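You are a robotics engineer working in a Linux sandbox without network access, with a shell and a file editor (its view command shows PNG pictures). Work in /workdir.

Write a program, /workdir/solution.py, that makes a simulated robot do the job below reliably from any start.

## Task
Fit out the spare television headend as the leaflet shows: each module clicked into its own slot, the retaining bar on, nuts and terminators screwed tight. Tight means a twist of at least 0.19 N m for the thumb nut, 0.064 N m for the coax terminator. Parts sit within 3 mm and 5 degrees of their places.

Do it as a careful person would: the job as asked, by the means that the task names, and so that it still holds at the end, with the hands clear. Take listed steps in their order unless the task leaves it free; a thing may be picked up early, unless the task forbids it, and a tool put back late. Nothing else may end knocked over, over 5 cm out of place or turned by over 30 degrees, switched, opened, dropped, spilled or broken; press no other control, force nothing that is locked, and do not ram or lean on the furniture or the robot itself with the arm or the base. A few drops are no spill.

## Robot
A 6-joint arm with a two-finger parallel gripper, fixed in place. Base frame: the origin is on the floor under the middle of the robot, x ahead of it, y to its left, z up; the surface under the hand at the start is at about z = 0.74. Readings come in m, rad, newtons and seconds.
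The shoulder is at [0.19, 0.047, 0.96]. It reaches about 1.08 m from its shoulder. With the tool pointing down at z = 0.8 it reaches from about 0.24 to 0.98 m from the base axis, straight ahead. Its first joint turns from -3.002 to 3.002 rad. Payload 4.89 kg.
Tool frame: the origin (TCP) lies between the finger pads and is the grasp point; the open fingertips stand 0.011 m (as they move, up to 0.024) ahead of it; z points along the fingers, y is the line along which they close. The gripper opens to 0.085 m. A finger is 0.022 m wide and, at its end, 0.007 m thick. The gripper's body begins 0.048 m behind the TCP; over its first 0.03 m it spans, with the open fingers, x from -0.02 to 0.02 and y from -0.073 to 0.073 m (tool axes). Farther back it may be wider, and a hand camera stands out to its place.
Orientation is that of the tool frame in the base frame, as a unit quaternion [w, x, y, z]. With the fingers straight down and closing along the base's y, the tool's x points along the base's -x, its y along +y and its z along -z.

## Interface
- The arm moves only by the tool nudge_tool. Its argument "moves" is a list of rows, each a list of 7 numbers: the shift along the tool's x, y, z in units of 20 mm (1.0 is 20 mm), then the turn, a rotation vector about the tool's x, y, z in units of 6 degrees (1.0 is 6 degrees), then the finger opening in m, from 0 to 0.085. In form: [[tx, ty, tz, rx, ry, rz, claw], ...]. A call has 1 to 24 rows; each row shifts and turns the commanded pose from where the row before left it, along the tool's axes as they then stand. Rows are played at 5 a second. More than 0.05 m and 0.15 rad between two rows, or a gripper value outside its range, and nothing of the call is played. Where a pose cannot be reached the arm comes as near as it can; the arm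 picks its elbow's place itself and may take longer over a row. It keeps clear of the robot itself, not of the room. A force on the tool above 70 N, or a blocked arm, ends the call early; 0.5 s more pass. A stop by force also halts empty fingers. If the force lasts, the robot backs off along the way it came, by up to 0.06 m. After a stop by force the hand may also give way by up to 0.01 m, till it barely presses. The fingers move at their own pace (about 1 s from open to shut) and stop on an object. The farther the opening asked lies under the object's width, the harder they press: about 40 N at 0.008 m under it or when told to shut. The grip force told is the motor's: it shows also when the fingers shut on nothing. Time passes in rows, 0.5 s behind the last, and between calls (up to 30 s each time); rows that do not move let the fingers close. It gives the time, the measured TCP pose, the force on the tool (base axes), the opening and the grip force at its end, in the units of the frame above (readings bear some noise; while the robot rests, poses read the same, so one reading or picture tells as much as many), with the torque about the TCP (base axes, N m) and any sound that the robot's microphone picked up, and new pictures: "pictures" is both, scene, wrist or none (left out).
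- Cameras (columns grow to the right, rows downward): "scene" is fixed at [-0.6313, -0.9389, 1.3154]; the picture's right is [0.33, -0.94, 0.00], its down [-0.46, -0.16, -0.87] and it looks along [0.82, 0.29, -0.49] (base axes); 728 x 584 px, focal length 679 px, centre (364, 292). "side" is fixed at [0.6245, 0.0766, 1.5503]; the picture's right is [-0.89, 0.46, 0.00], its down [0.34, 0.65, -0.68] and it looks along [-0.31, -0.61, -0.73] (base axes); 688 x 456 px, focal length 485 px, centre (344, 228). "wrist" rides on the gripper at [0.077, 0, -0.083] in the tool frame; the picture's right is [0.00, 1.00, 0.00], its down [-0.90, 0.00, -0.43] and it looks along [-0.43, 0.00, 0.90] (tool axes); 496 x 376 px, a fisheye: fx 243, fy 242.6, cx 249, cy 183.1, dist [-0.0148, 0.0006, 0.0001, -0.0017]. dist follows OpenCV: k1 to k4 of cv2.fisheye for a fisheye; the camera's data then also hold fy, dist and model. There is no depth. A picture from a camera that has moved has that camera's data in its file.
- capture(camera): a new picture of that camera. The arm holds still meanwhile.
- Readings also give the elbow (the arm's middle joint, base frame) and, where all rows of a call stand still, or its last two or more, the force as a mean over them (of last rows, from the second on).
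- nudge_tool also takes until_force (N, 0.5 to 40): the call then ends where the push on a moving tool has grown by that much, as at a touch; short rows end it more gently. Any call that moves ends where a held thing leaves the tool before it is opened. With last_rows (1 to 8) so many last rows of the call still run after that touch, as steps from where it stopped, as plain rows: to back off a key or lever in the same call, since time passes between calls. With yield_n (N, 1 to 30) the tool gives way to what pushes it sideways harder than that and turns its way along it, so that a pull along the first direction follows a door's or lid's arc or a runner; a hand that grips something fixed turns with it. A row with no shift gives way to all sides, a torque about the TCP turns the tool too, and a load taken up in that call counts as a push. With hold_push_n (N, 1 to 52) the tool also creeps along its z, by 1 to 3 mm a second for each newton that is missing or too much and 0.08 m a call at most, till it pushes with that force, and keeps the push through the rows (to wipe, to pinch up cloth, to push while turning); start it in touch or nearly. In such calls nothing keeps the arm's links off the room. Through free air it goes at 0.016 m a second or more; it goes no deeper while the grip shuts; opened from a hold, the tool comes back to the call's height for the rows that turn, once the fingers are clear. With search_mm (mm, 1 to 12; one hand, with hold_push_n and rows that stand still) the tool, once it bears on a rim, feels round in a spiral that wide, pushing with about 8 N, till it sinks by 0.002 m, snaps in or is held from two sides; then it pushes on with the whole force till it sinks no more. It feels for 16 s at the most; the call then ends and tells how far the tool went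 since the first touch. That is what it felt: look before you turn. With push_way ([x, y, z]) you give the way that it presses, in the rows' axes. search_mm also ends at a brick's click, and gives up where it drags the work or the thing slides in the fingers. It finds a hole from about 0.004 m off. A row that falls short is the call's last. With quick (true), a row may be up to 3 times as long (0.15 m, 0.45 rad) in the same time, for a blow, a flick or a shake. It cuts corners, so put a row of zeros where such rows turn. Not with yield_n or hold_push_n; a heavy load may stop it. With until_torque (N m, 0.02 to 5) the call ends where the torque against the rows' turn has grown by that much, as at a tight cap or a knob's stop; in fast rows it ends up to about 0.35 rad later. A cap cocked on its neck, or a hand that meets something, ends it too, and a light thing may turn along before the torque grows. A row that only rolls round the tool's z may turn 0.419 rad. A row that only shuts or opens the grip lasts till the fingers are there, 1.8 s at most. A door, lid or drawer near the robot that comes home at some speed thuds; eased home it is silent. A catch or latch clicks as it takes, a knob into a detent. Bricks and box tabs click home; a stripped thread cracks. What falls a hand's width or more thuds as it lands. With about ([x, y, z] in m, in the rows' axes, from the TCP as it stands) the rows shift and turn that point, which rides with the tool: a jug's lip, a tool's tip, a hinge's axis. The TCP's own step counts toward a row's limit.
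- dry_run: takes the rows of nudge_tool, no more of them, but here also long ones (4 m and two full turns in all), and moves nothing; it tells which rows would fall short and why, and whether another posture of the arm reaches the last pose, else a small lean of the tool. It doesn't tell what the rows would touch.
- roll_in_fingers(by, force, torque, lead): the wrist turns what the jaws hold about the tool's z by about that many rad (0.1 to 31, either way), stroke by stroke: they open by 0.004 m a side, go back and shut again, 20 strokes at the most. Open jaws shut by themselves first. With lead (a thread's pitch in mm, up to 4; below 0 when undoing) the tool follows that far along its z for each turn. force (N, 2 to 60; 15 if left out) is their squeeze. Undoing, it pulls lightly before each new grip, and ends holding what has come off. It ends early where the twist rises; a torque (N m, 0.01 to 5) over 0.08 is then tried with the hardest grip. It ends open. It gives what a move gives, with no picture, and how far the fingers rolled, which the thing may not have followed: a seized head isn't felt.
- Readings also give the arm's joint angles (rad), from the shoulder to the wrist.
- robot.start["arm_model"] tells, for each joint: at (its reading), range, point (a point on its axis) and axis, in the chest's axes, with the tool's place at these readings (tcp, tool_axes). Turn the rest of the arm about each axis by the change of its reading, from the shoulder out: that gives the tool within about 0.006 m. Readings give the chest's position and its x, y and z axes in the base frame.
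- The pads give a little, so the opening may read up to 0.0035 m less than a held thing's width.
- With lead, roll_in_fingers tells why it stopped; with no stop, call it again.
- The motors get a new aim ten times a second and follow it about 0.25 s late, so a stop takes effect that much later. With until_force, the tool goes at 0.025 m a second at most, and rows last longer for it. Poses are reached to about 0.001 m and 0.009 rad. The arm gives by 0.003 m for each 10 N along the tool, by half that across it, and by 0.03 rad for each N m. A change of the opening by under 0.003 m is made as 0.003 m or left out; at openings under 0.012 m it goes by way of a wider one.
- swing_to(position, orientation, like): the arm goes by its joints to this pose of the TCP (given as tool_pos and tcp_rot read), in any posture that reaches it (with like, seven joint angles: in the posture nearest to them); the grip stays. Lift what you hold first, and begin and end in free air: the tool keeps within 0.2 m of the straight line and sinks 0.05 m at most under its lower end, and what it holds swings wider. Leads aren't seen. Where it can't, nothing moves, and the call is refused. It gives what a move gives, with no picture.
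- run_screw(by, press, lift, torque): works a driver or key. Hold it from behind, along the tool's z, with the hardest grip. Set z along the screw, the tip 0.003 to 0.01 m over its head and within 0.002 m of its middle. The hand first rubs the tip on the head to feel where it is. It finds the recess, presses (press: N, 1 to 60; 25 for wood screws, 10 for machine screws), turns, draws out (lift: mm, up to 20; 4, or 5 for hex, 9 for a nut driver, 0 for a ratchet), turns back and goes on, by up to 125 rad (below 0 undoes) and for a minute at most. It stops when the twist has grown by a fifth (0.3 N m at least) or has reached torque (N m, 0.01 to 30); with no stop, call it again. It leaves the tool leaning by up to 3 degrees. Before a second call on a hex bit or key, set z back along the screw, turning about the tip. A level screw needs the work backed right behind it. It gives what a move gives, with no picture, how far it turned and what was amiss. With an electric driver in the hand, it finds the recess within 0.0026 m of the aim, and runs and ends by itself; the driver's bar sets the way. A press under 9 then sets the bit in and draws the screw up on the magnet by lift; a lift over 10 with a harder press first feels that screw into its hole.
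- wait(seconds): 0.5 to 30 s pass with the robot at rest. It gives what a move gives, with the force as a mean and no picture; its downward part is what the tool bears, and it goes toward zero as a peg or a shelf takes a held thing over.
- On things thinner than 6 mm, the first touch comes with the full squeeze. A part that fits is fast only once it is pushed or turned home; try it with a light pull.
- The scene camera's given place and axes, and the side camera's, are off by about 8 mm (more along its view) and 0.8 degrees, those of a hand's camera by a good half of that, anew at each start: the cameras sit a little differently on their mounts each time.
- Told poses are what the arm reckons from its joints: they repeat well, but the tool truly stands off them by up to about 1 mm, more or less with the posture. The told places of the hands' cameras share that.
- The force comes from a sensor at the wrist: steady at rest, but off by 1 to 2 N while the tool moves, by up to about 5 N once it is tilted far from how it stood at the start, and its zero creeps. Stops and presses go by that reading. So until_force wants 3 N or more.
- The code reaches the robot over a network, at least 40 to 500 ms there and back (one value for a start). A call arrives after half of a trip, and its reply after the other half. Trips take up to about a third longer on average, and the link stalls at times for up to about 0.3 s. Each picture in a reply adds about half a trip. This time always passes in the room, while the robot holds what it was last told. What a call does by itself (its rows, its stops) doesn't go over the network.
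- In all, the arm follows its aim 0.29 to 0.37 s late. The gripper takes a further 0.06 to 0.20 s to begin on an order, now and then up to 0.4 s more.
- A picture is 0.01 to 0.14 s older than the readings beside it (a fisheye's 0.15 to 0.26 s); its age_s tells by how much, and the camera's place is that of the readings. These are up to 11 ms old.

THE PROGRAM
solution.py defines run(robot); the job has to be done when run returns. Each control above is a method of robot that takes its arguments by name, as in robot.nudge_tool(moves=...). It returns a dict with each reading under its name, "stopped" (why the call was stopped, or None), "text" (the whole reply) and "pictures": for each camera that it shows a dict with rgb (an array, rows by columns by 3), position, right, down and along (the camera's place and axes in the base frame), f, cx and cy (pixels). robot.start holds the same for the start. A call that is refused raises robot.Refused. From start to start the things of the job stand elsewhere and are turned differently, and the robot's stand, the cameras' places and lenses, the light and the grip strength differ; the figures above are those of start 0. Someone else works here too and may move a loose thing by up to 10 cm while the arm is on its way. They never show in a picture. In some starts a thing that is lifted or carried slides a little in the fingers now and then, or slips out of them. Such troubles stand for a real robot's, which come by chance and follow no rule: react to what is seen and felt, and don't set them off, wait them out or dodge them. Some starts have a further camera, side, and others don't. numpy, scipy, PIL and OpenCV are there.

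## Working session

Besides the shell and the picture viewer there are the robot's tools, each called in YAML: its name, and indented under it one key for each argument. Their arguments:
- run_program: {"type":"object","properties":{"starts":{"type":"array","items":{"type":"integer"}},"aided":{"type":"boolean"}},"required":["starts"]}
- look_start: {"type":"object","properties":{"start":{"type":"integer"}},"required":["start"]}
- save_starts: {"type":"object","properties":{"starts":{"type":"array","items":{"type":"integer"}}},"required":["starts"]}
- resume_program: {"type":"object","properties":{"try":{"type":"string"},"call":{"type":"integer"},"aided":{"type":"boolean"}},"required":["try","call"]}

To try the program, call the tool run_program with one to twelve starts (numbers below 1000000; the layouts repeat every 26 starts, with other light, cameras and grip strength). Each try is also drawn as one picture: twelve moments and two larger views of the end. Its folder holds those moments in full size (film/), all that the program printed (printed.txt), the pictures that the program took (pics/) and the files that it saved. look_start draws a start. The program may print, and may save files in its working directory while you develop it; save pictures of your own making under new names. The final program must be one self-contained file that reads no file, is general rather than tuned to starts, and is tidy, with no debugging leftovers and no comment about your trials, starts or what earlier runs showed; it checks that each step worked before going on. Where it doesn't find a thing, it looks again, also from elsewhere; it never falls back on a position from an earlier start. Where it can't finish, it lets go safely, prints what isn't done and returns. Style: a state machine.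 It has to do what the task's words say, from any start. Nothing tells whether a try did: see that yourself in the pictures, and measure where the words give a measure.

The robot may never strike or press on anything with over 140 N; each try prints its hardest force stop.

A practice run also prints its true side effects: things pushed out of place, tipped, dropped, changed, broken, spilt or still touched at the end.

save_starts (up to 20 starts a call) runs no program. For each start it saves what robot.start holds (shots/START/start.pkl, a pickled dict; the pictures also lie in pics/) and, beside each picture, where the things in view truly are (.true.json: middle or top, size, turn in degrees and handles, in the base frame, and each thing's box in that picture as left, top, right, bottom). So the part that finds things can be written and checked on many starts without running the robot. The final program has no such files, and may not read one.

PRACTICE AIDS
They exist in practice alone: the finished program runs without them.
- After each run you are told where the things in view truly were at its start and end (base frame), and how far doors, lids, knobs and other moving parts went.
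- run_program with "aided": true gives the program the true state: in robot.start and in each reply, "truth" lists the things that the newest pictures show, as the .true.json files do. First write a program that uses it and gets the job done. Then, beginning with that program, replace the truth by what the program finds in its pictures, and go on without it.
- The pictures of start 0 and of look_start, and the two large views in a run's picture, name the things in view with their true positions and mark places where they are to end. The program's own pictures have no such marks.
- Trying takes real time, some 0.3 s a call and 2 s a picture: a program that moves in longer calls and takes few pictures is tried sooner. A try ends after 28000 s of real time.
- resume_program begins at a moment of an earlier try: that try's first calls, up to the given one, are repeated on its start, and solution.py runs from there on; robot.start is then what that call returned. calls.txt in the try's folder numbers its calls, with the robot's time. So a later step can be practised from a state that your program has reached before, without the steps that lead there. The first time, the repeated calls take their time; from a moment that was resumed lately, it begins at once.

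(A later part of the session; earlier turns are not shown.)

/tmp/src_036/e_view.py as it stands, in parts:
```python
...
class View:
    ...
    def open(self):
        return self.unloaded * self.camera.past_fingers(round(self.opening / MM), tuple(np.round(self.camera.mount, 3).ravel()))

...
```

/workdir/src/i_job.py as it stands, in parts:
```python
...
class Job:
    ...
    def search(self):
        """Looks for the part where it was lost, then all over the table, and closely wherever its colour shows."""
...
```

```bash
cd /workdir && ls runs/038_start189 && ls runs/038_start189/film && head -5 runs/038_start189/calls.txt | cut -c1-300 && grep -n -i roll runs/038_start189/calls.txt | cut -c1-400 | head -20; sed -n 1,80p src/g_arm.py | head -5; grep -n "def roll" -A22 src/g_arm.py; grep -n "Thread" src/*.py
```

```text
calls.txt
film
film.png
pics
printed.txt
solution.py
00_0s.png
01_45s.png
02_106s.png
03_197s.png
04_314s.png
05_434s.png
06_674s.png
07_926s.png
08_1240s.png
09_1497s.png
10_1891s.png
11_2132s.png
1 6.6 s nudge_tool
2 11.4 s nudge_tool
3 16.8 s nudge_tool
4 26.1 s nudge_tool
5 31.1 s nudge_tool
327:327 1007.9 s roll_in_fingers
329:329 1058.9 s roll_in_fingers
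341:341 1137.7 s roll_in_fingers
365:365 1240.0 s roll_in_fingers
367:367 1291.2 s roll_in_fingers
369:369 1349.7 s roll_in_fingers
431:431 1596.0 s roll_in_fingers
433:433 1642.8 s roll_in_fingers
555:555 2079.2 s roll_in_fingers
557:557 2126.5 s roll_in_fingers
from h_plan import *  # BUILD-DROP


# --------------------------------------------------------------------------------------------
# The arm
97:    def roll(self, thread):
98-        """Screws on what lies between the fingers, and tells by what angle."""
99-        self.take(self.robot.roll_in_fingers(by=12, torque=thread.torque, lead=thread.pitch))
100-        self.aim, self.claw = self.tool, self.opening
101-        trace_call(self, 0, dict(roll=1))  # BUILD-DROP
102-        return max(self.reply["fingers rolled"], 0.1)
103-
104-    def look(self):
105-        """The picture that came with the last reply, or a new one."""
106-        picture = (self.reply.get("pictures") or {}).get("wrist") or self.robot.capture(camera="wrist")["pictures"]["wrist"]
107-        view = View(self.camera, picture, self.tool, self.opening)
108-        trace_view(self, view, picture)  # BUILD-DROP
109-        return view
110-
111-
112-class Pilot:
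113-    """Takes the hand and its load through the known scene."""
114-
115-    def __init__(self, arm, scene):
116-        self.arm, self.scene = arm, scene
117-        self.load = None  # the held part's surface, in the tool's frame
118-
119-    def space(self):
src/f4_scene.py:24:Thread = collections.namedtuple("Thread", "pitch torque top")  # mm, N m, and the height of the stud or port in mm
src/f4_scene.py:42:            *[Thing(f"{side} thumb nut", nut, at(x, STUD_Y, WASHER_TOP + BAR_HEIGHT), 0.011, 0.022, Thread(1.0, 0.25, STUD_TOP))
src/f4_scene.py:44:            *[Thing(f"{side} terminator", terminator, at(PORT_X, y, 95), 0.011, 0.022, Thread(0.8, 0.09, PORT_TOP))
```

View /workdir/runs/038_start189/film.png

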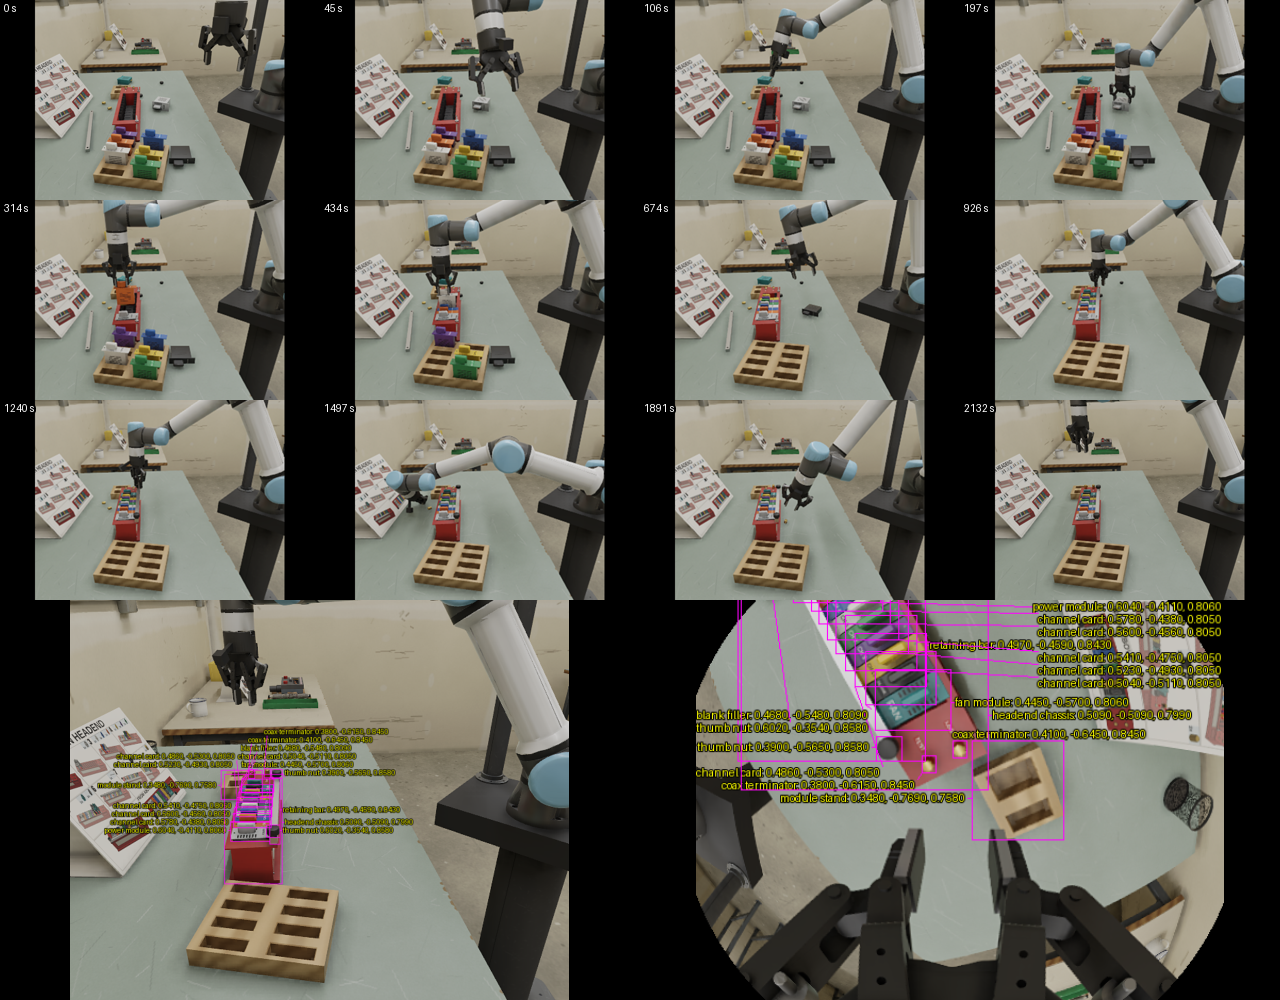

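```bash
cd /workdir && cat > /tmp/chk038.py <<'EOF'
import numpy as np
# order: bar, power, fan, 6 cards, filler, nut, nut, term, term, chassis(+yaw)
D={
189:([.497,-.459,.843, .604,-.411,.806, .445,-.57,.806, .578,-.438,.805,.56,-.456,.805,.541,-.475,.805,.523,-.493,.805,.504,-.511,.805,.486,-.53,.805, .468,-.548,.809, .39,-.565,.858,.602,-.354,.858, .41,-.645,.845,.38,-.615,.845, .509,-.509,.799],-135),
190:([.626,.374,.843,.668,.486,.806,.668,.261,.806,.669,.449,.805,.669,.423,.805,.669,.397,.805,.669,.371,.805,.668,.345,.805,.669,.319,.805,.668,.293,.809,.626,.226,.858,.626,.525,.858,.696,.184,.845,.654,.184,.845,.67,.35,.799],-90),
191:([.527,.276,.843,.568,.386,.806,.568,.161,.806,.569,.349,.805,.569,.323,.805,.569,.297,.805,.568,.271,.805,.569,.245,.805,.568,.219,.805,.568,.193,.809,.526,.126,.858,.526,.425,.858,.554,.084,.845,.596,.084,.845,.57,.25,.799],-90),
192:([.576,-.074,.843,.618,.036,.806,.618,-.189,.806,.618,-.001,.805,.618,-.027,.805,.618,-.053,.805,.618,-.079,.805,.618,-.105,.805,.618,-.131,.805,.618,-.157,.809,.576,.075,.858,.576,-.224,.858,.646,-.266,.845,.604,-.266,.845,.62,-.1,.799],-90),
193:([.637,.46,.843,.588,.568,.806,.747,.41,.806,.614,.543,.805,.633,.524,.805,.651,.506,.805,.67,.488,.805,.688,.469,.805,.706,.451,.805,.725,.432,.809,.742,.355,.858,.531,.566,.858,.821,.375,.845,.792,.345,.845,.686,.474,.799],-45),
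194:([.576,-.275,.843,.618,-.164,.806,.618,-.389,.806,.618,-.201,.805,.618,-.227,.805,.618,-.253,.805,.618,-.279,.805,.618,-.305,.805,.618,-.331,.805,.618,-.357,.809,.576,-.424,.858,.575,-.125,.858,.604,-.466,.845,.646,-.466,.845,.62,-.3,.799],-90),
195:([.319,-.567,.843,.427,-.518,.806,.268,-.677,.806,.401,-.544,.805,.383,-.562,.805,.365,-.581,.805,.346,-.599,.805,.328,-.618,.805,.31,-.636,.805,.291,-.654,.809,.214,-.672,.858,.425,-.46,.858,.233,-.751,.845,.204,-.721,.845,.333,-.615,.799],-135),
196:([.726,-.075,.843,.768,.036,.806,.768,-.189,.806,.768,-.001,.805,.768,-.027,.805,.768,-.053,.805,.768,-.079,.805,.768,-.105,.805,.768,-.131,.805,.768,-.157,.809,.726,-.224,.858,.726,.075,.858,.754,-.266,.845,.796,-.266,.845,.77,-.1,.799],-90),
197:([.531,.355,.843,.482,.462,.806,.641,.303,.806,.509,.436,.805,.527,.418,.805,.545,.4,.805,.564,.381,.805,.582,.363,.805,.601,.345,.805,.619,.326,.809,.636,.249,.858,.425,.46,.858,.686,.239,.845,.716,.269,.845,.58,.368,.799],-45),
198:([.354,-.531,.843,.462,-.482,.806,.303,-.641,.806,.436,-.509,.805,.418,-.527,.805,.4,-.545,.805,.381,-.564,.805,.363,-.582,.805,.344,-.6,.805,.326,-.619,.809,.46,-.425,.858,.249,-.636,.858,.269,-.716,.845,.239,-.686,.845,.368,-.58,.799],-135),
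199:([.426,-.531,.843,.533,-.482,.806,.374,-.641,.806,.508,-.509,.805,.489,-.527,.805,.471,-.546,.805,.452,-.564,.805,.434,-.582,.805,.416,-.601,.805,.397,-.619,.809,.32,-.636,.858,.531,-.425,.858,.31,-.686,.845,.34,-.716,.845,.439,-.58,.799],-135),
200:([.426,-.601,.843,.533,-.553,.806,.374,-.712,.806,.507,-.579,.805,.489,-.597,.805,.471,-.616,.805,.452,-.634,.805,.434,-.653,.805,.415,-.671,.805,.397,-.69,.809,.32,-.707,.858,.531,-.496,.858,.339,-.786,.845,.31,-.756,.845,.438,-.65,.799],-135)}
A=[]
for s,(v,yaw) in D.items():
    p=np.reshape(v,(-1,3)); c=p[-1]; a=np.radians(yaw)
    R=np.array([[np.cos(a),-np.sin(a),0],[np.sin(a),np.cos(a),0],[0,0,1]])
    q=(p[:-1]-c)@R*1e3
    q[10:12]=q[10:12][np.argsort(q[10:12,0])]; q[12:14]=q[12:14][np.argsort(q[12:14,1])]
    A.append(q)
A=np.array(A); m=np.median(A,0)
names="bar power fan c1 c2 c3 c4 c5 c6 filler nutL nutR termF termR".split()
for n,mm,d in zip(names,m,np.linalg.norm(A-m,axis=2).max(0)): print(n,mm.round(1),"max off",d.round(1))
EOF
python /tmp/chk038.py; sed -n 24,50p src/f4_scene.py; grep -n "def cap_kind" -A48 src/f2_kinds.py
```

```text
bar [-25.2 -43.9  44. ] max off 1.6
power [-135.9   -2.1    7. ] max off 0.8
fan [89.  -2.1  7. ] max off 0.8
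c1 [-99.  -2.   6.] max off 1.0
c2 [-73.  -2.   6.] max off 1.0
c3 [-47.   -1.7   6. ] max off 1.1
c4 [-21.  -2.   6.] max off 1.0
c5 [ 5. -2.  6.] max off 1.3
c6 [31.1 -1.7  6. ] max off 1.1
filler [57.1 -2.  10. ] max off 1.3
nutL [-174.8  -44.3   59. ] max off 1.2
nutR [123.9 -44.   59. ] max off 0.9
termF [166.1 -16.1  46. ] max off 0.8
termR [166.1  26.   46. ] max off 1.0
Thread = collections.namedtuple("Thread", "pitch torque top")  # mm, N m, and the height of the stud or port in mm


def parts_list():
    """The parts in the leaflet's order."""
    def at(x, y=0, z=PLATE):
        return shift(x * MM, y * MM, z * MM)

    def card(colour, x):
        return Thing(f"{colour} card", module_kind(22, "light" if colour == "white" else colour, (IN_POCKET - BODY - 8) * MM), at(x))

    nut = cap_kind(Shape(cylinder(25, (5, 17), bevel=0.7), cylinder(14, (0, 5.5))), "dark", [UP, -UP, X])
    terminator = cap_kind(Shape(cylinder(14.5, (0, 20), bevel=1.1)), "brass", [UP, -UP, X])
    return [Thing("power module", module_kind(44, "light"), at(-136)),
            card("orange", -99), card("blue", -73), card("white", -47), card("green", -21), card("purple", 5), card("yellow", 31),
            Thing("blank filler", module_kind(22, "dark", plug=False), at(57)),
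            Thing("fan module", module_kind(34, "teal"), at(89)),
            Thing("retaining bar", bar_kind(), at(np.mean(STUDS), STUD_Y, WASHER_TOP + BAR_HEIGHT / 2), 0.007, 0.036),
            *[Thing(f"{side} thumb nut", nut, at(x, STUD_Y, WASHER_TOP + BAR_HEIGHT), 0.011, 0.022, Thread(1.0, 0.25, STUD_TOP))
              for side, x in zip(("left", "right"), STUDS)],
            *[Thing(f"{side} terminator", terminator, at(PORT_X, y, 95), 0.011, 0.022, Thread(0.8, 0.09, PORT_TOP))
              for side, y in zip(("front", "rear"), PORTS)]]


Fit = collections.namedtuple("Fit", "merit pose")  # the merit runs from 0 to 1
SURE, FAIR = 0.72, 0.55
HOLE = 0.5  # the contrast, as a logarithm, that tells a hole from a closed face
103:def cap_kind(shape, colour, ups):
104-    """A nut or a terminator: its thread opens at the origin, toward -z."""
105-    width, height = round(2 * shape.high[0] / MM), shape.high[2] / MM
106-    grasps = [Grasp((0, 0, 4.5), Y, -UP, width, width + 18, 0, True)]
107-    for way in (-1, 1):
108-        for lean in (15, 30, 45, 60, 75, 90, 105, 120, 135, 150, 165, 180):
109-            low = 11 * np.sin(lean * DEG) + 2.5
110-            tip = (max(-4, 11 * abs(np.cos(lean * DEG)) + 2.5 - width / 2), 0, np.interp(lean, (89, 91), (low, height - low)))
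111-            grasps.append(Grasp(tip, way * Y, slant(X, lean), width, width + 18, 0.2 + abs(lean % 90 - 45) / 200, False))
112-        for depth in (-3, 0, 3):
113-            grasps.append(Grasp((depth, 0, height / 2), way * UP, -X, height, height + 18, 0.6 + depth / 20, False))
114-    return Kind(shape, colour, ups, SPINS, [rot_x(np.pi)], grasps)
```

View /workdir/runs/038_start199/film.png

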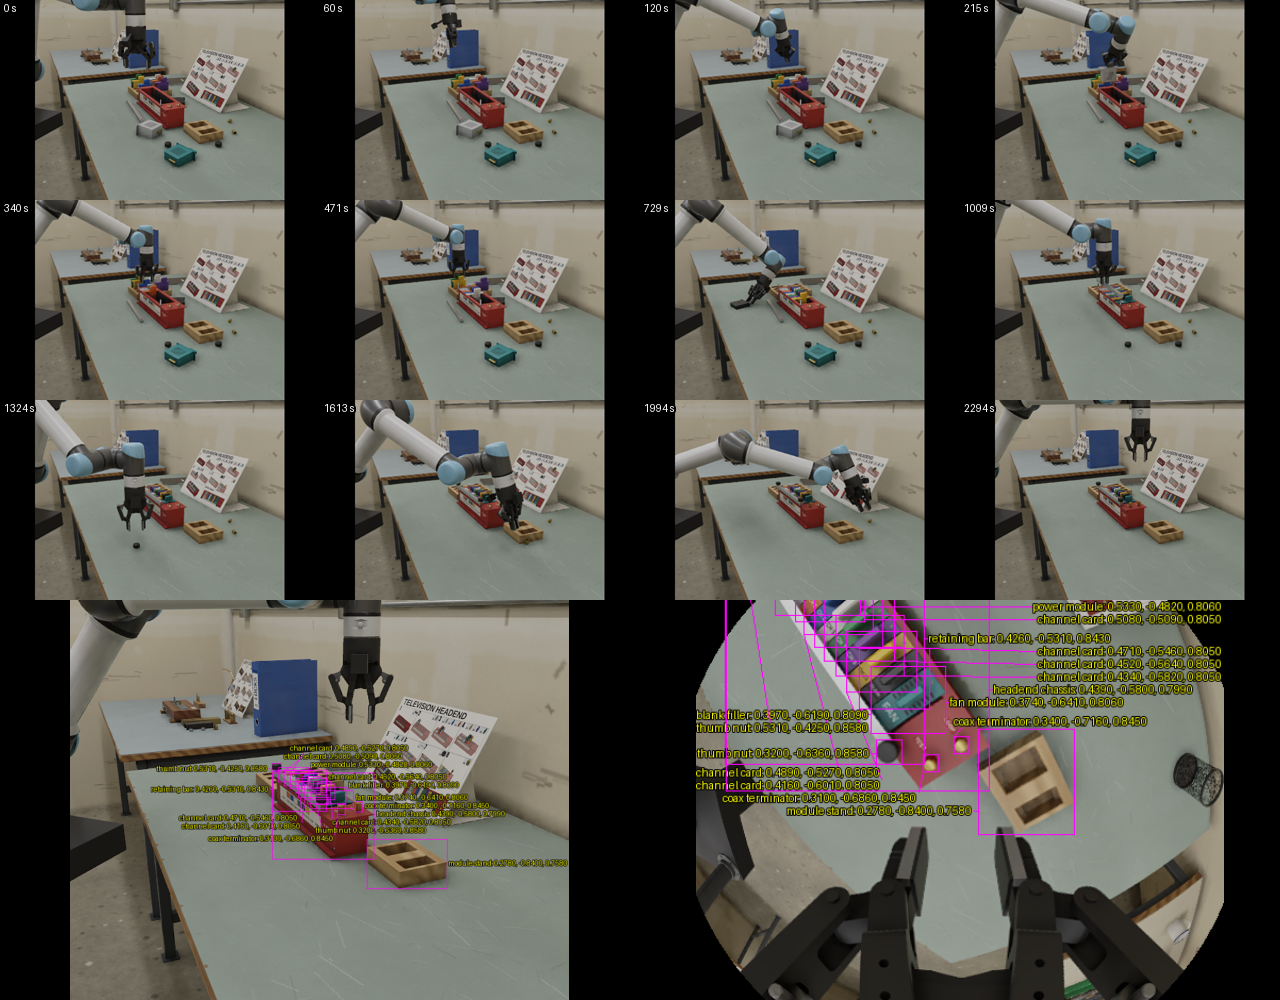

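```bash
cd /workdir && cat dev/b.sh; ls runs/037_start177; grep -n "terminator" runs/037_start177/printed.txt | head -10; ls runs | sed 's/_start.*//' | uniq -c | tail -12; cat src/tracing.py | head -90
```

```text
#!/bin/bash
# b.sh run from-pattern lines : brief notes
grep -v '^   view' /workdir/runs/$1/notes.txt | grep -Ev "^   c[0-9]+ .* o[0-9.]+ *$" | sed -n "/$2/,\$p" | grep -Ev "^> (plan|approach|grasp|lift|carry|choose|back_off|plan_again|tick_off) " | sed "s/ cpu.*//; s/stopped in row [0-9]*: \(.\{22\}\)[^{]*/STOP \1/; s/ w[0-9]*\$//; s/ t[0-9.]* n[0-9]* / /; s/ r\[[-0-9,]*\]//; s/'until_force': /uf/; s/{'roll'.*)}/ROLL/; s/the force on the tool //" | head -${3:-50} | cut -c1-${W:-170}
calls.txt
film
film.png
log.pkl
notes.txt
pics
printed.txt
solution.py
3:front terminator: it slipped out of the fingers
4:front terminator: it slipped out of the fingers
5:rear terminator: the fingers did not close on it
     12 023
     12 025
     12 027
      7 028
      4 029
      5 030
      6 031
     12 032
      1 033
     12 035
     12 037
     12 038
"""development only: logs calls, pictures and fits"""
import pickle, numpy as np, time, cv2
from a_geom import *
np.set_printoptions(suppress=True,linewidth=200,precision=4)
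class LOG:
    f=None; p=None; views=0; calls=0; on=True; truth=None; t0=time.time()
def note(*a):
    if LOG.on=='print': print(*a); return
    if not LOG.on: return
    if LOG.f is None: LOG.f=open('notes.txt','w')
    print(*a,file=LOG.f,flush=True)
def dump(**k):
    if LOG.on is not True: return
    if LOG.p is None: LOG.p=open('log.pkl','wb')
    pickle.dump(k,LOG.p); LOG.p.flush()
KNOWN={'stopped','text','time','tool_pos','tcp_rot','contact_force','moment','opening','grip_force','joint angles','elbow','chest position','chest axes','pictures','truth','mean force','arm_model'}
def trace_call(arm,n,opt):
    l=arm.reply; LOG.calls+=1
    d=(arm.tool[:3,3]-arm.aim[:3,3])*1e3; r=rotvec_of(arm.tool@inv(arm.aim))*1e3
    ex={k.replace('the tool went since the first touch','went'):v for k,v in l.items() if k not in KNOWN and not k.startswith(('joints allow','stopped in'))}
    o={k:v for k,v in opt.items() if k not in('pictures','push_way')}
    J=lambda a:str(a.tolist()).replace(' ','')
    note(f"   c{LOG.calls} t{l['time']} n{n} p{J((arm.tool[:3,3]*1e3).round(1))} d{J(d.round(1))} r{J(r.round(0).astype(int))} F{J(arm.force.round(1))} o{l['opening']}",o or '',(l['stopped'] or '')[:130],ex or '')
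def trace_state(job,state):
    note(f"> {state.__name__} {job.part.name if job.part else ''} t{job.arm.reply['time']:.0f} w{time.time()-LOG.t0:.0f}")
def trace_trouble(e):
    if type(e).__name__ not in ('Setback','Dropped'):
        import traceback; print('BUG',traceback.format_exc()[-700:]); note('!! BUG',traceback.format_exc())
def trace_view(arm,view,pic):
    view.id=LOG.views; LOG.views+=1; LOG.truth=arm.reply.get('truth') or LOG.truth
    dump(kind='view',id=view.id,pic={k:(cv2.imencode('.png',v)[1] if k=='rgb' else v) for k,v in pic.items()},tool=arm.tool,opening=arm.opening,call=LOG.calls,truth=LOG.truth,t=arm.reply['time'])
    note(f'   view {view.id}')
TRUE={'card':'channel card','nut':'thumb nut','terminator':'coax terminator','chassis':'headend chassis'}
def trace_fit(how,thing,fit,views,scene,expected=None):
    msg=''
    if fit.pose is not None:
        c=apply(fit.pose,thing.shape.centre)
        if scene.chassis.pose is not None: msg+=f' at{(apply(inv(scene.chassis.pose),c)*1e3).round().astype(int).tolist()} tilt{np.arccos(np.clip(fit.pose[2,2],-1,1))/DEG:.0f}'.replace(', ',',')
        if expected is not None:
            D=inv(views[0].tool)@fit.pose@inv(expected)@views[0].tool; msg+=f' slid{(D[:3,3]*1e3).round(1).tolist()}{(rotvec_of(D)/DEG).round(1).tolist()}'.replace(', ',',')
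        elif thing.pose is not None: msg+=f' moved {thing.kind.differ(fit.pose,thing.pose)*1e3:.1f}'
        n=TRUE.get(thing.name.split()[-1],thing.name); ts=[np.array(t['centre'])-c for t in LOG.truth or [] if t['name']==n]
        if ts: msg+=f' TRUE{(min(ts,key=np.linalg.norm)*1e3).round(1).tolist()}'.replace(', ',',')
    note(f'  {how} {thing.name} {fit.merit:.2f}{msg} cpu{time.process_time():.0f}')
    dump(kind='fit',how=how,name=thing.name,merit=fit.merit,pose=fit.pose,expected=expected,views=[v.id for v in views],poses={t.name:t.pose for t in scene.things},table=scene.table,correction=views[0].camera.correction if views else None,tone=views[0].camera.table_tone if views else None,call=LOG.calls)
```

```bash
cd /workdir && sed -n 1,104p src/g_arm.py; sed -n 1,45p src/f2_kinds.py
```

```text
from h_plan import *  # BUILD-DROP


# --------------------------------------------------------------------------------------------
# The arm
# --------------------------------------------------------------------------------------------
class Setback(Exception):
    """A step did not work; the job looks again and goes on."""


class Dropped(Setback):
    """The held part has left the fingers."""


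def tool_pose(reply):
    w, x, y, z = reply["tcp_rot"]
    return pose(reply["tool_pos"], Rotation.from_quat([x, y, z, w]).as_rotvec())


class Arm:
    def __init__(self, robot):
        self.robot = robot
        self.kin = Kinematics(robot.start)
        self.heard = ""  # every sound since this was last cleared
        self.take(robot.start)
        self.aim = self.tool  # the commanded pose, from which the next row counts
        self.claw = min(self.opening, 0.085)
        self.held_width = None
        self.camera = Camera(robot.start["pictures"]["wrist"], self.tool)

    def take(self, reply):
        self.reply = reply
        self.tool = tool_pose(reply)
        self.q = np.delete(reply["joint angles"], 2)
        self.opening = reply["opening"]
        self.short = any(key.startswith("out of reach") for key in reply)
        self.stopped = reply["stopped"] or "out of reach" * self.short
        self.heard += str(reply.get("heard", ""))
        self.force = np.array(reply.get("mean force", reply["contact_force"]))  # BUILD-DROP

    def play(self, poses, still=0, **options):
        """Runs the tool through the poses. Tells whether it got to the end."""
        poses = list(poses)
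        poses += [poses[-1] if poses else self.aim] * still
        calls = -(-len(poses) // 24)
        for part in np.array_split(np.arange(len(poses)), calls):
            rows, aim = [], self.aim
            for i in part:
                step, aim = inv(aim) @ poses[i], poses[i]
                rows.append([*(step[:3, 3] / 0.02).tolist(), *(rotvec_of(step) / (6 * DEG)).tolist(), float(self.claw)])
            extra = {key: value for key, value in options.items() if key != "pictures" or part[-1] == len(poses) - 1}
            self.take(self.robot.nudge_tool(moves=rows, **extra))
            self.aim = aim
            trace_call(self, len(rows), extra)  # BUILD-DROP
            if self.stopped or "hold_push_n" in options:
                self.aim = self.tool
                break
        if self.held_width and self.opening < self.held_width - 5 * MM:
            raise Dropped("it slipped out of the fingers")
        if self.short:
            raise Setback("the arm fell short")
        return not self.stopped

    def line(self, goal, step=0.02, **options):
        distance, angle = gap(self.aim, goal)
        count = int(max(distance / step, angle / 0.1)) + 1
        return self.play([blend(self.aim, goal, (i + 1) / count) for i in range(count)], **options)

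    def follow(self, route, step, **options):
        """Runs along joint waypoints, easing in and out at each, and comes to rest."""
        poses = []
        for a, b in zip(route, route[1:]):
            fine = [self.kin.forward(q) for q in np.linspace(a, b, 21)]
            length = np.cumsum([0] + [max(np.divide(gap(A, B), (step, 0.125))) for A, B in zip(fine, fine[1:])])
            if length[-1] > 0.01:
                speeds = np.minimum(1, 0.4 * np.arange(1, int(length[-1]) + 4))
                speeds = np.minimum(speeds, speeds[::-1])
                marks = np.interp(np.cumsum(speeds) / speeds.sum() * length[-1], length, np.linspace(0, 1, 21))
                poses += [self.kin.forward(a + (b - a) * mark) for mark in [*marks, 1]]
        arrived = self.play(poses, still=2, **options)
        if arrived:
            self.aim = blend(self.aim, self.tool, 0.5)
        return arrived

    def touch(self, goal, force):
        """Creeps toward the goal. Tells whether the tool met something on the way."""
        return not self.line(goal, step=1.5 * MM, until_force=force, still=2)

    def down(self):
        """The way down, in the tool's axes."""
        return (-self.tool[2, :3]).tolist()

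    def grip(self, opening):
        self.claw = opening
        self.play([], still=1)

    def roll(self, thread):
        """Screws on what lies between the fingers, and tells by what angle."""
        self.take(self.robot.roll_in_fingers(by=12, torque=thread.torque, lead=thread.pitch))
        self.aim, self.claw = self.tool, self.opening
        trace_call(self, 0, dict(roll=1))  # BUILD-DROP
        return max(self.reply["fingers rolled"], 0.1)

    def look(self):
from f1_edges import *  # BUILD-DROP


# --------------------------------------------------------------------------------------------
# Kinds of things: how they look, how they rest and how the hand may hold them
# --------------------------------------------------------------------------------------------
class Grasp:
    """A hold on a part: where the fingertips close (mm), along which line, and which way they point."""

    def __init__(self, tip, closing, pointing, width, gape, cost, final):
        self.width, self.gape, self.cost, self.final = width * MM, gape * MM, cost, final
        self.tool = frame(np.array(tip) * MM, closing, pointing) @ shift(z=-finger_reach(self.width))


class Kind:
    """`ups` are the ways that point up when it rests; `turns` leave it as it was, `twins` only nearly so."""

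    def __init__(self, shape, colour, ups=(UP,), turns=(), twins=(), grasps=(), height=0.0):
        self.shape, self.colour, self.grasps, self.twins = shape, colour, grasps, twins
        self.turns, self.round = np.array([np.eye(4), *turns]), turns is SPINS
        self.rests = [self.resting(up) for up in ups]
        self.found_as = [shift(z=height) @ self.resting(UP)] * bool(height) + self.rests
        self.girth = np.median(shape.high - shape.low)
        self.facets, self.creases, self.skin = shape.facets(140), shape.creases(110), shape.surface(0.012)
        margin = max(min(0.4 * self.girth, 0.01), 0.12 * self.girth)
        self.halo = Shape(*[box(*(2 * (prism.half + margin) / MM), at=prism.middle) for prism in shape.prisms]).facets(140)

    def resting(self, up):
        axis = np.cross(up, UP)
        T = pose(rotvec=unit(axis if axis.any() else (1, 0, 0)) * np.arccos(unit(up)[2])) @ shift(*-self.shape.centre)
        return shift(z=-apply(T, self.shape.corners)[:, 2].min()) @ T

    def settled(self, T, table):
        """The pose of rest that a measured pose stands for; None if it leans or lies on something else."""
        if self.round and abs(T[2, 2]) < 0.7:
            T = T @ rot_z(np.arctan2(T[2, 1], T[2, 0]))
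        for rest in self.found_as:
            level = shift(*apply(T, self.shape.centre)[:2], table) @ rot_z(yaw_of(T @ inv(rest))) @ rest
            if self.differ(level, T) < 4.5 * MM:
                return level
        return None

    def differ(self, poses, T):
        """How far the corners move from each pose to another, turns that change nothing aside."""
        marks = np.column_stack([self.shape.bounds * (UP if self.round else 1), np.ones(8)]).T
```

```bash
cd /workdir && grep -n -A14 "^> approach front terminator" runs/037_start177/notes.txt | grep -v "view" | cut -c1-190 | head -40; grep -n "note(" src/h_plan.py | cut -c1-260; grep -n -B3 "^> approach front terminator" runs/037_start177/notes.txt | cut -c1-220 | head
```

```text
744:> approach front terminator t1402 w2407
745-   c334 t1406.7 n1 p[121.6,-745.0,805.3] d[0.3,-0.1,-0.2] r[0,1,-2] F[-1.2,1.6,-0.1] o0.0331   
746-   c335 t1411.8 n21 p[204.5,-769.3,810.4] d[0.2,0.1,-0.0] r[-2,0,2] F[4.1,-3.0,1.2] o0.0331   
748-  confirm front terminator 0.92 at[314,-87,7] tilt90 moved 1.3 TRUE[0.6,0.2,-1.1] cpu159
749-  level front terminator 1.00 at[315,-88,7] tilt90 moved 0.0 TRUE[1.3,0.3,-1.1] cpu159
750-> grasp front terminator t1412 w2419
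751-   c336 t1413.2 n1 p[195.7,-764.6,800.0] d[0.2,0.1,0.2] r[-1,-1,-2] F[3.9,-3.1,1.4] o0.0331   
752-   c337 t1416.7 n14 p[168.4,-749.0,767.0] d[0.5,-0.1,-1.0] r[-1,0,-2] F[4.1,-3.0,0.6] o0.0331 {'until_force': 6}  
753-   c338 t1418.3 n1 p[168.4,-749.0,767.0] d[0.5,-0.1,-1.0] r[0,0,0] F[4.1,-2.9,0.7] o0.0148   
754-> lift front terminator t1418 w2424
755-   c339 t1420.3 n6 p[168.4,-748.6,792.0] d[0.5,0.3,-1.0] r[-1,0,-2] F[3.9,-3.6,0.8] o0.0148 {'until_force': 15}  
756-> carry front terminator t1420 w2427
757-   c340 t1424.7 n14 p[160.9,-734.6,804.7] d[0.6,0.3,-0.7] r[-1,0,0] F[1.6,-0.5,-0.7] o0.0044  stopped in row 14: the held thing left the tool; the commanded pose is now the measured one 
758-!! front terminator: it slipped out of the fingers
--
785:> approach front terminator t1460 w2487
786-   c350 t1464.7 n1 p[145.6,-720.6,807.7] d[0.3,-0.2,0.1] r[1,2,1] F[0.3,2.0,-1.4] o0.0331   
787-   c351 t1469.6 n20 p[154.7,-800.5,795.8] d[-0.2,0.2,-0.8] r[-2,-3,-5] F[1.1,0.3,-0.3] o0.0331   
788-   c352 t1474.2 n19 p[176.2,-784.1,821.0] d[-0.9,-0.7,-0.5] r[4,-1,-1] F[2.2,-2.2,0.7] o0.0331   
790-  confirm front terminator 0.85 at[326,-83,7] tilt90 moved 1.2 TRUE[1.0,1.3,-1.0] cpu170
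791-  level front terminator 1.00 at[325,-84,7] tilt90 moved 0.0 TRUE[1.2,0.3,-1.1] cpu170
792-> grasp front terminator t1474 w2503
793-   c353 t1475.5 n1 p[171.6,-777.6,808.4] d[-0.0,0.6,-0.2] r[-2,-4,3] F[3.9,-2.7,1.2] o0.0331   
794-   c354 t1479.1 n14 p[157.2,-761.0,769.5] d[0.2,0.0,-0.1] r[-4,-3,1] F[3.1,-2.7,0.9] o0.0331 {'until_force': 6}  
795-   c355 t1480.7 n1 p[156.1,-761.1,769.5] d[-0.9,-0.1,-0.1] r[-4,-3,1] F[3.3,-2.7,1.0] o0.014   
796-> lift front terminator t1481 w2510
797-   c356 t1482.7 n6 p[156.4,-761.3,794.7] d[-0.6,-0.3,0.1] r[-4,-3,1] F[2.1,-2.3,0.0] o0.014 {'until_force': 15}  
798-> carry front terminator t1483 w2514
799-   c357 t1487.5 n16 p[141.7,-754.2,815.1] d[-0.2,-0.3,0.1] r[1,-4,-3] F[-0.2,1.0,0.6] o0.014   
--
825:> approach front terminator t1513 w2599
826-   c366 t1545.1 n1 p[45.3,-773.5,827.6] d[-0.1,-0.0,0.2] r[-2,1,1] F[1.0,0.0,-0.5] o0.0331   
827-   c367 t1548.6 n13 p[56.9,-746.6,834.1] d[-0.4,0.5,0.3] r[1,-4,-1] F[1.5,1.5,-1.4] o0.0331   
828-   c368 t1551.9 n13 p[64.8,-709.5,811.0] d[-0.4,-0.1,0.4] r[1,-3,-7] F[2.3,2.2,-0.5] o0.0331   
830-  confirm front terminator 0.79 at[410,-142,10] tilt180 moved 1.0 TRUE[1.2,0.9,-0.8] cpu209
831-  level front terminator 1.00 at[411,-143,10] tilt180 moved 0.0 TRUE[2.0,0.8,-0.8] cpu209
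832-> grasp front terminator t1552 w2633
833-   c369 t1553.3 n1 p[62.2,-719.3,800.2] d[0.1,0.3,0.2] r[1,-3,5] F[1.9,3.0,-0.9] o0.0331   
834-   c370 t1556.9 n14 p[52.0,-749.7,768.3] d[-0.2,0.2,0.1] r[2,-3,2] F[2.2,2.4,-0.6] o0.0331 {'until_force': 6}  
835-   c371 t1558.5 n1 p[52.1,-749.6,768.3] d[-0.1,0.3,0.1] r[2,-3,2] F[2.4,2.3,-0.3] o0.014   
141:                note(f"  plan cost {cost:.2f} stops {stops} grasp {self.kind.grasps.index(grasp)} w{grasp.width * 1e3:.0f} lift {lift:.3f}" + " TIGHT" * (source is sources[1]))  # BUILD-DROP
187:                    note(f"  from hand cost {cost:.2f} stops {stops} swing {swing}")  # BUILD-DROP
741-  level front terminator 1.00 at[315,-88,7] tilt90 moved 0.0 TRUE[1.9,0.0,-1.1] cpu156
742-> plan front terminator t1402 w2404
743-  plan cost 1.91 stops 1 grasp 3 w15 lift 0.025
744:> approach front terminator t1402 w2407
--
782-  level front terminator 1.00 at[325,-84,7] tilt90 moved 0.0 TRUE[1.0,0.2,-1.1] cpu168
783-> plan front terminator t1460 w2485
784-  plan cost 2.14 stops 1 grasp 19 w15 lift 0.025
785:> approach front terminator t1460 w2487
--
```

```bash
cd /workdir && cat > dev/t_slips.py <<'EOF'
import glob,re,collections,numpy as np
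rows=[]
for f in sorted(glob.glob('/workdir/runs/0[23]*/notes.txt')):
    run=f.split('/')[-2]
    if int(run[:3])<23: continue
    L=open(f).read().split('\n')
    other=sum(1 for l in L if l.startswith('!!') and 'slipped' in l and 'terminator' not in l and 'nut' not in l)
    slid=0
    for l in L:
        m=re.search(r'(card|module|filler|bar) [\d.]+ .*slid\[([^\]]*)\]',l)
        if m and 'card' in m.group(1):
            v=np.array(eval(m.group(2)))
            slid+= np.linalg.norm(v)>3
    g=None
    for i,l in enumerate(L):
        m=re.match(r'  plan cost \S+ stops (\d+) grasp (\d+)',l)
        if m: g=int(m.group(2))
        m=re.search(r'level .* tilt(\d+).*TRUE\[([^\]]*)\]',l)
        if m: tilt=int(m.group(1)); err=eval(m.group(2))
        m=re.match(r'> lift (\w+) (terminator|thumb nut)',l)
        if m:
            o=float(re.search(r' o([\d.]+)',L[i-1]).group(1)); d=eval(re.search(r' d(\[[^\]]*\])',L[i-1]).group(1))
            res='ok'; st='lift'
            for k in L[i+1:]:
                if k.startswith('> '):
                    st=k.split()[1]
                    if st in('inspect','screw','search','choose'): break
                if k.startswith('!!') and 'slipped' in k: res='SLIP '+st; break
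            rows.append((run,m.group(2),g,tilt,o,round(d[2]-err[2],1) if 'TRUE' in ''.join(L[i-12:i]) else None,res,other,slid))
c=collections.defaultdict(lambda:[0,0])
for r in rows:
    lean=0 if r[2]==0 else (r[2]-1)%15+1
    k=(r[1],'lying' if 45<r[3]<135 else 'stand',lean*15 if lean<=12 else f'ends{lean}')
    c[k][0]+=1; c[k][1]+=r[6]!='ok'
for k in sorted(c,key=str): print(k,c[k])
for r in rows:
    if r[6]!='ok': print(r)
t=[r for r in rows if r[1]=='terminator']
for name,sel in (('troubled',[r for r in t if r[7] or r[8]]),('calm',[r for r in t if not(r[7] or r[8])])):
    print(name,len({r[0] for r in sel}),len(sel),sum(r[6]!='ok' for r in sel))
EOF
python dev/t_slips.py 2>&1 | head -90
```

```text
('terminator', 'lying', 'ends14') [38, 4]
('terminator', 'lying', 'ends15') [9, 1]
('terminator', 'lying', 105) [5, 0]
('terminator', 'lying', 120) [1, 1]
('terminator', 'lying', 135) [1, 0]
('terminator', 'lying', 45) [118, 15]
('terminator', 'lying', 60) [10, 2]
('terminator', 'lying', 90) [7, 0]
('terminator', 'stand', 0) [119, 2]
('terminator', 'stand', 135) [2, 0]
('terminator', 'stand', 15) [1, 0]
('terminator', 'stand', 30) [1, 0]
('thumb nut', 'lying', 45) [1, 0]
('thumb nut', 'stand', 0) [119, 1]
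('thumb nut', 'stand', 15) [11, 1]
('thumb nut', 'stand', 30) [11, 0]
('thumb nut', 'stand', 45) [1, 0]
('023_start105', 'terminator', 3, 90, 0.014, 1.8, 'SLIP put_down', 0, np.int64(0))
('023_start108', 'thumb nut', 0, 0, 0.0257, 1.8, 'SLIP carry', 0, np.int64(2))
('023_start110', 'terminator', 14, 90, 0.0201, 0.4, 'SLIP carry', 1, np.int64(1))
('023_start112', 'terminator', 18, 90, 0.0141, 2.1, 'SLIP carry', 0, np.int64(1))
('023_start112', 'terminator', 3, 90, 0.0141, 1.2, 'SLIP carry', 0, np.int64(1))
('023_start113', 'terminator', 3, 90, 0.0148, 0.8, 'SLIP carry', 0, np.int64(0))
('025_start119', 'terminator', 29, 90, 0.0198, 0.9, 'SLIP carry', 1, np.int64(1))
('025_start120', 'terminator', 8, 90, 0.0137, 1.4, 'SLIP carry', 0, np.int64(1))
('025_start120', 'terminator', 18, 90, 0.0137, 2.7, 'SLIP lift', 0, np.int64(1))
('025_start124', 'thumb nut', 1, 0, 0.0251, 1.5, 'SLIP carry', 0, np.int64(1))
('025_start124', 'terminator', 3, 90, 0.0139, 1.2, 'SLIP lift', 0, np.int64(1))
('025_start124', 'terminator', 3, 90, 0.0139, 0.7, 'SLIP lift', 0, np.int64(1))
('025_start132', 'terminator', 15, 90, 0.0192, 1.5, 'SLIP lift', 0, np.int64(1))
('027_start126', 'terminator', 3, 90, 0.0147, 2.4, 'SLIP carry', 2, np.int64(3))
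('027_start133', 'terminator', 0, 0, 0.0148, 0.6, 'SLIP carry', 2, np.int64(0))
('027_start145', 'terminator', 3, 90, 0.0136, 1.3, 'SLIP lift', 0, np.int64(0))
('027_start145', 'terminator', 3, 90, 0.0136, 0.7, 'SLIP carry', 0, np.int64(0))
('035_start165', 'terminator', 3, 90, 0.0147, 1.1, 'SLIP lift', 0, np.int64(0))
('035_start170', 'terminator', 19, 90, 0.0112, 3.6, 'SLIP lift', 0, np.int64(0))
('035_start175', 'terminator', 18, 90, 0.0147, 1.4, 'SLIP carry', 0, np.int64(3))
('035_start175', 'terminator', 14, 90, 0.02, 1.3, 'SLIP lift', 0, np.int64(3))
('035_start175', 'terminator', 14, 90, 0.02, 1.4, 'SLIP carry', 0, np.int64(3))
('037_start177', 'terminator', 3, 90, 0.0148, 0.1, 'SLIP carry', 1, np.int64(1))
('037_start177', 'terminator', 19, 90, 0.014, 1.0, 'SLIP carry', 1, np.int64(1))
('037_start182', 'terminator', 3, 90, 0.0147, 1.5, 'SLIP carry', 0, np.int64(1))
('037_start182', 'terminator', 3, 90, 0.014, 0.9, 'SLIP carry', 0, np.int64(1))
('037_start182', 'terminator', 0, 0, 0.0147, 0.5, 'SLIP carry', 0, np.int64(1))
troubled 26 145 19
calm 31 167 6
```

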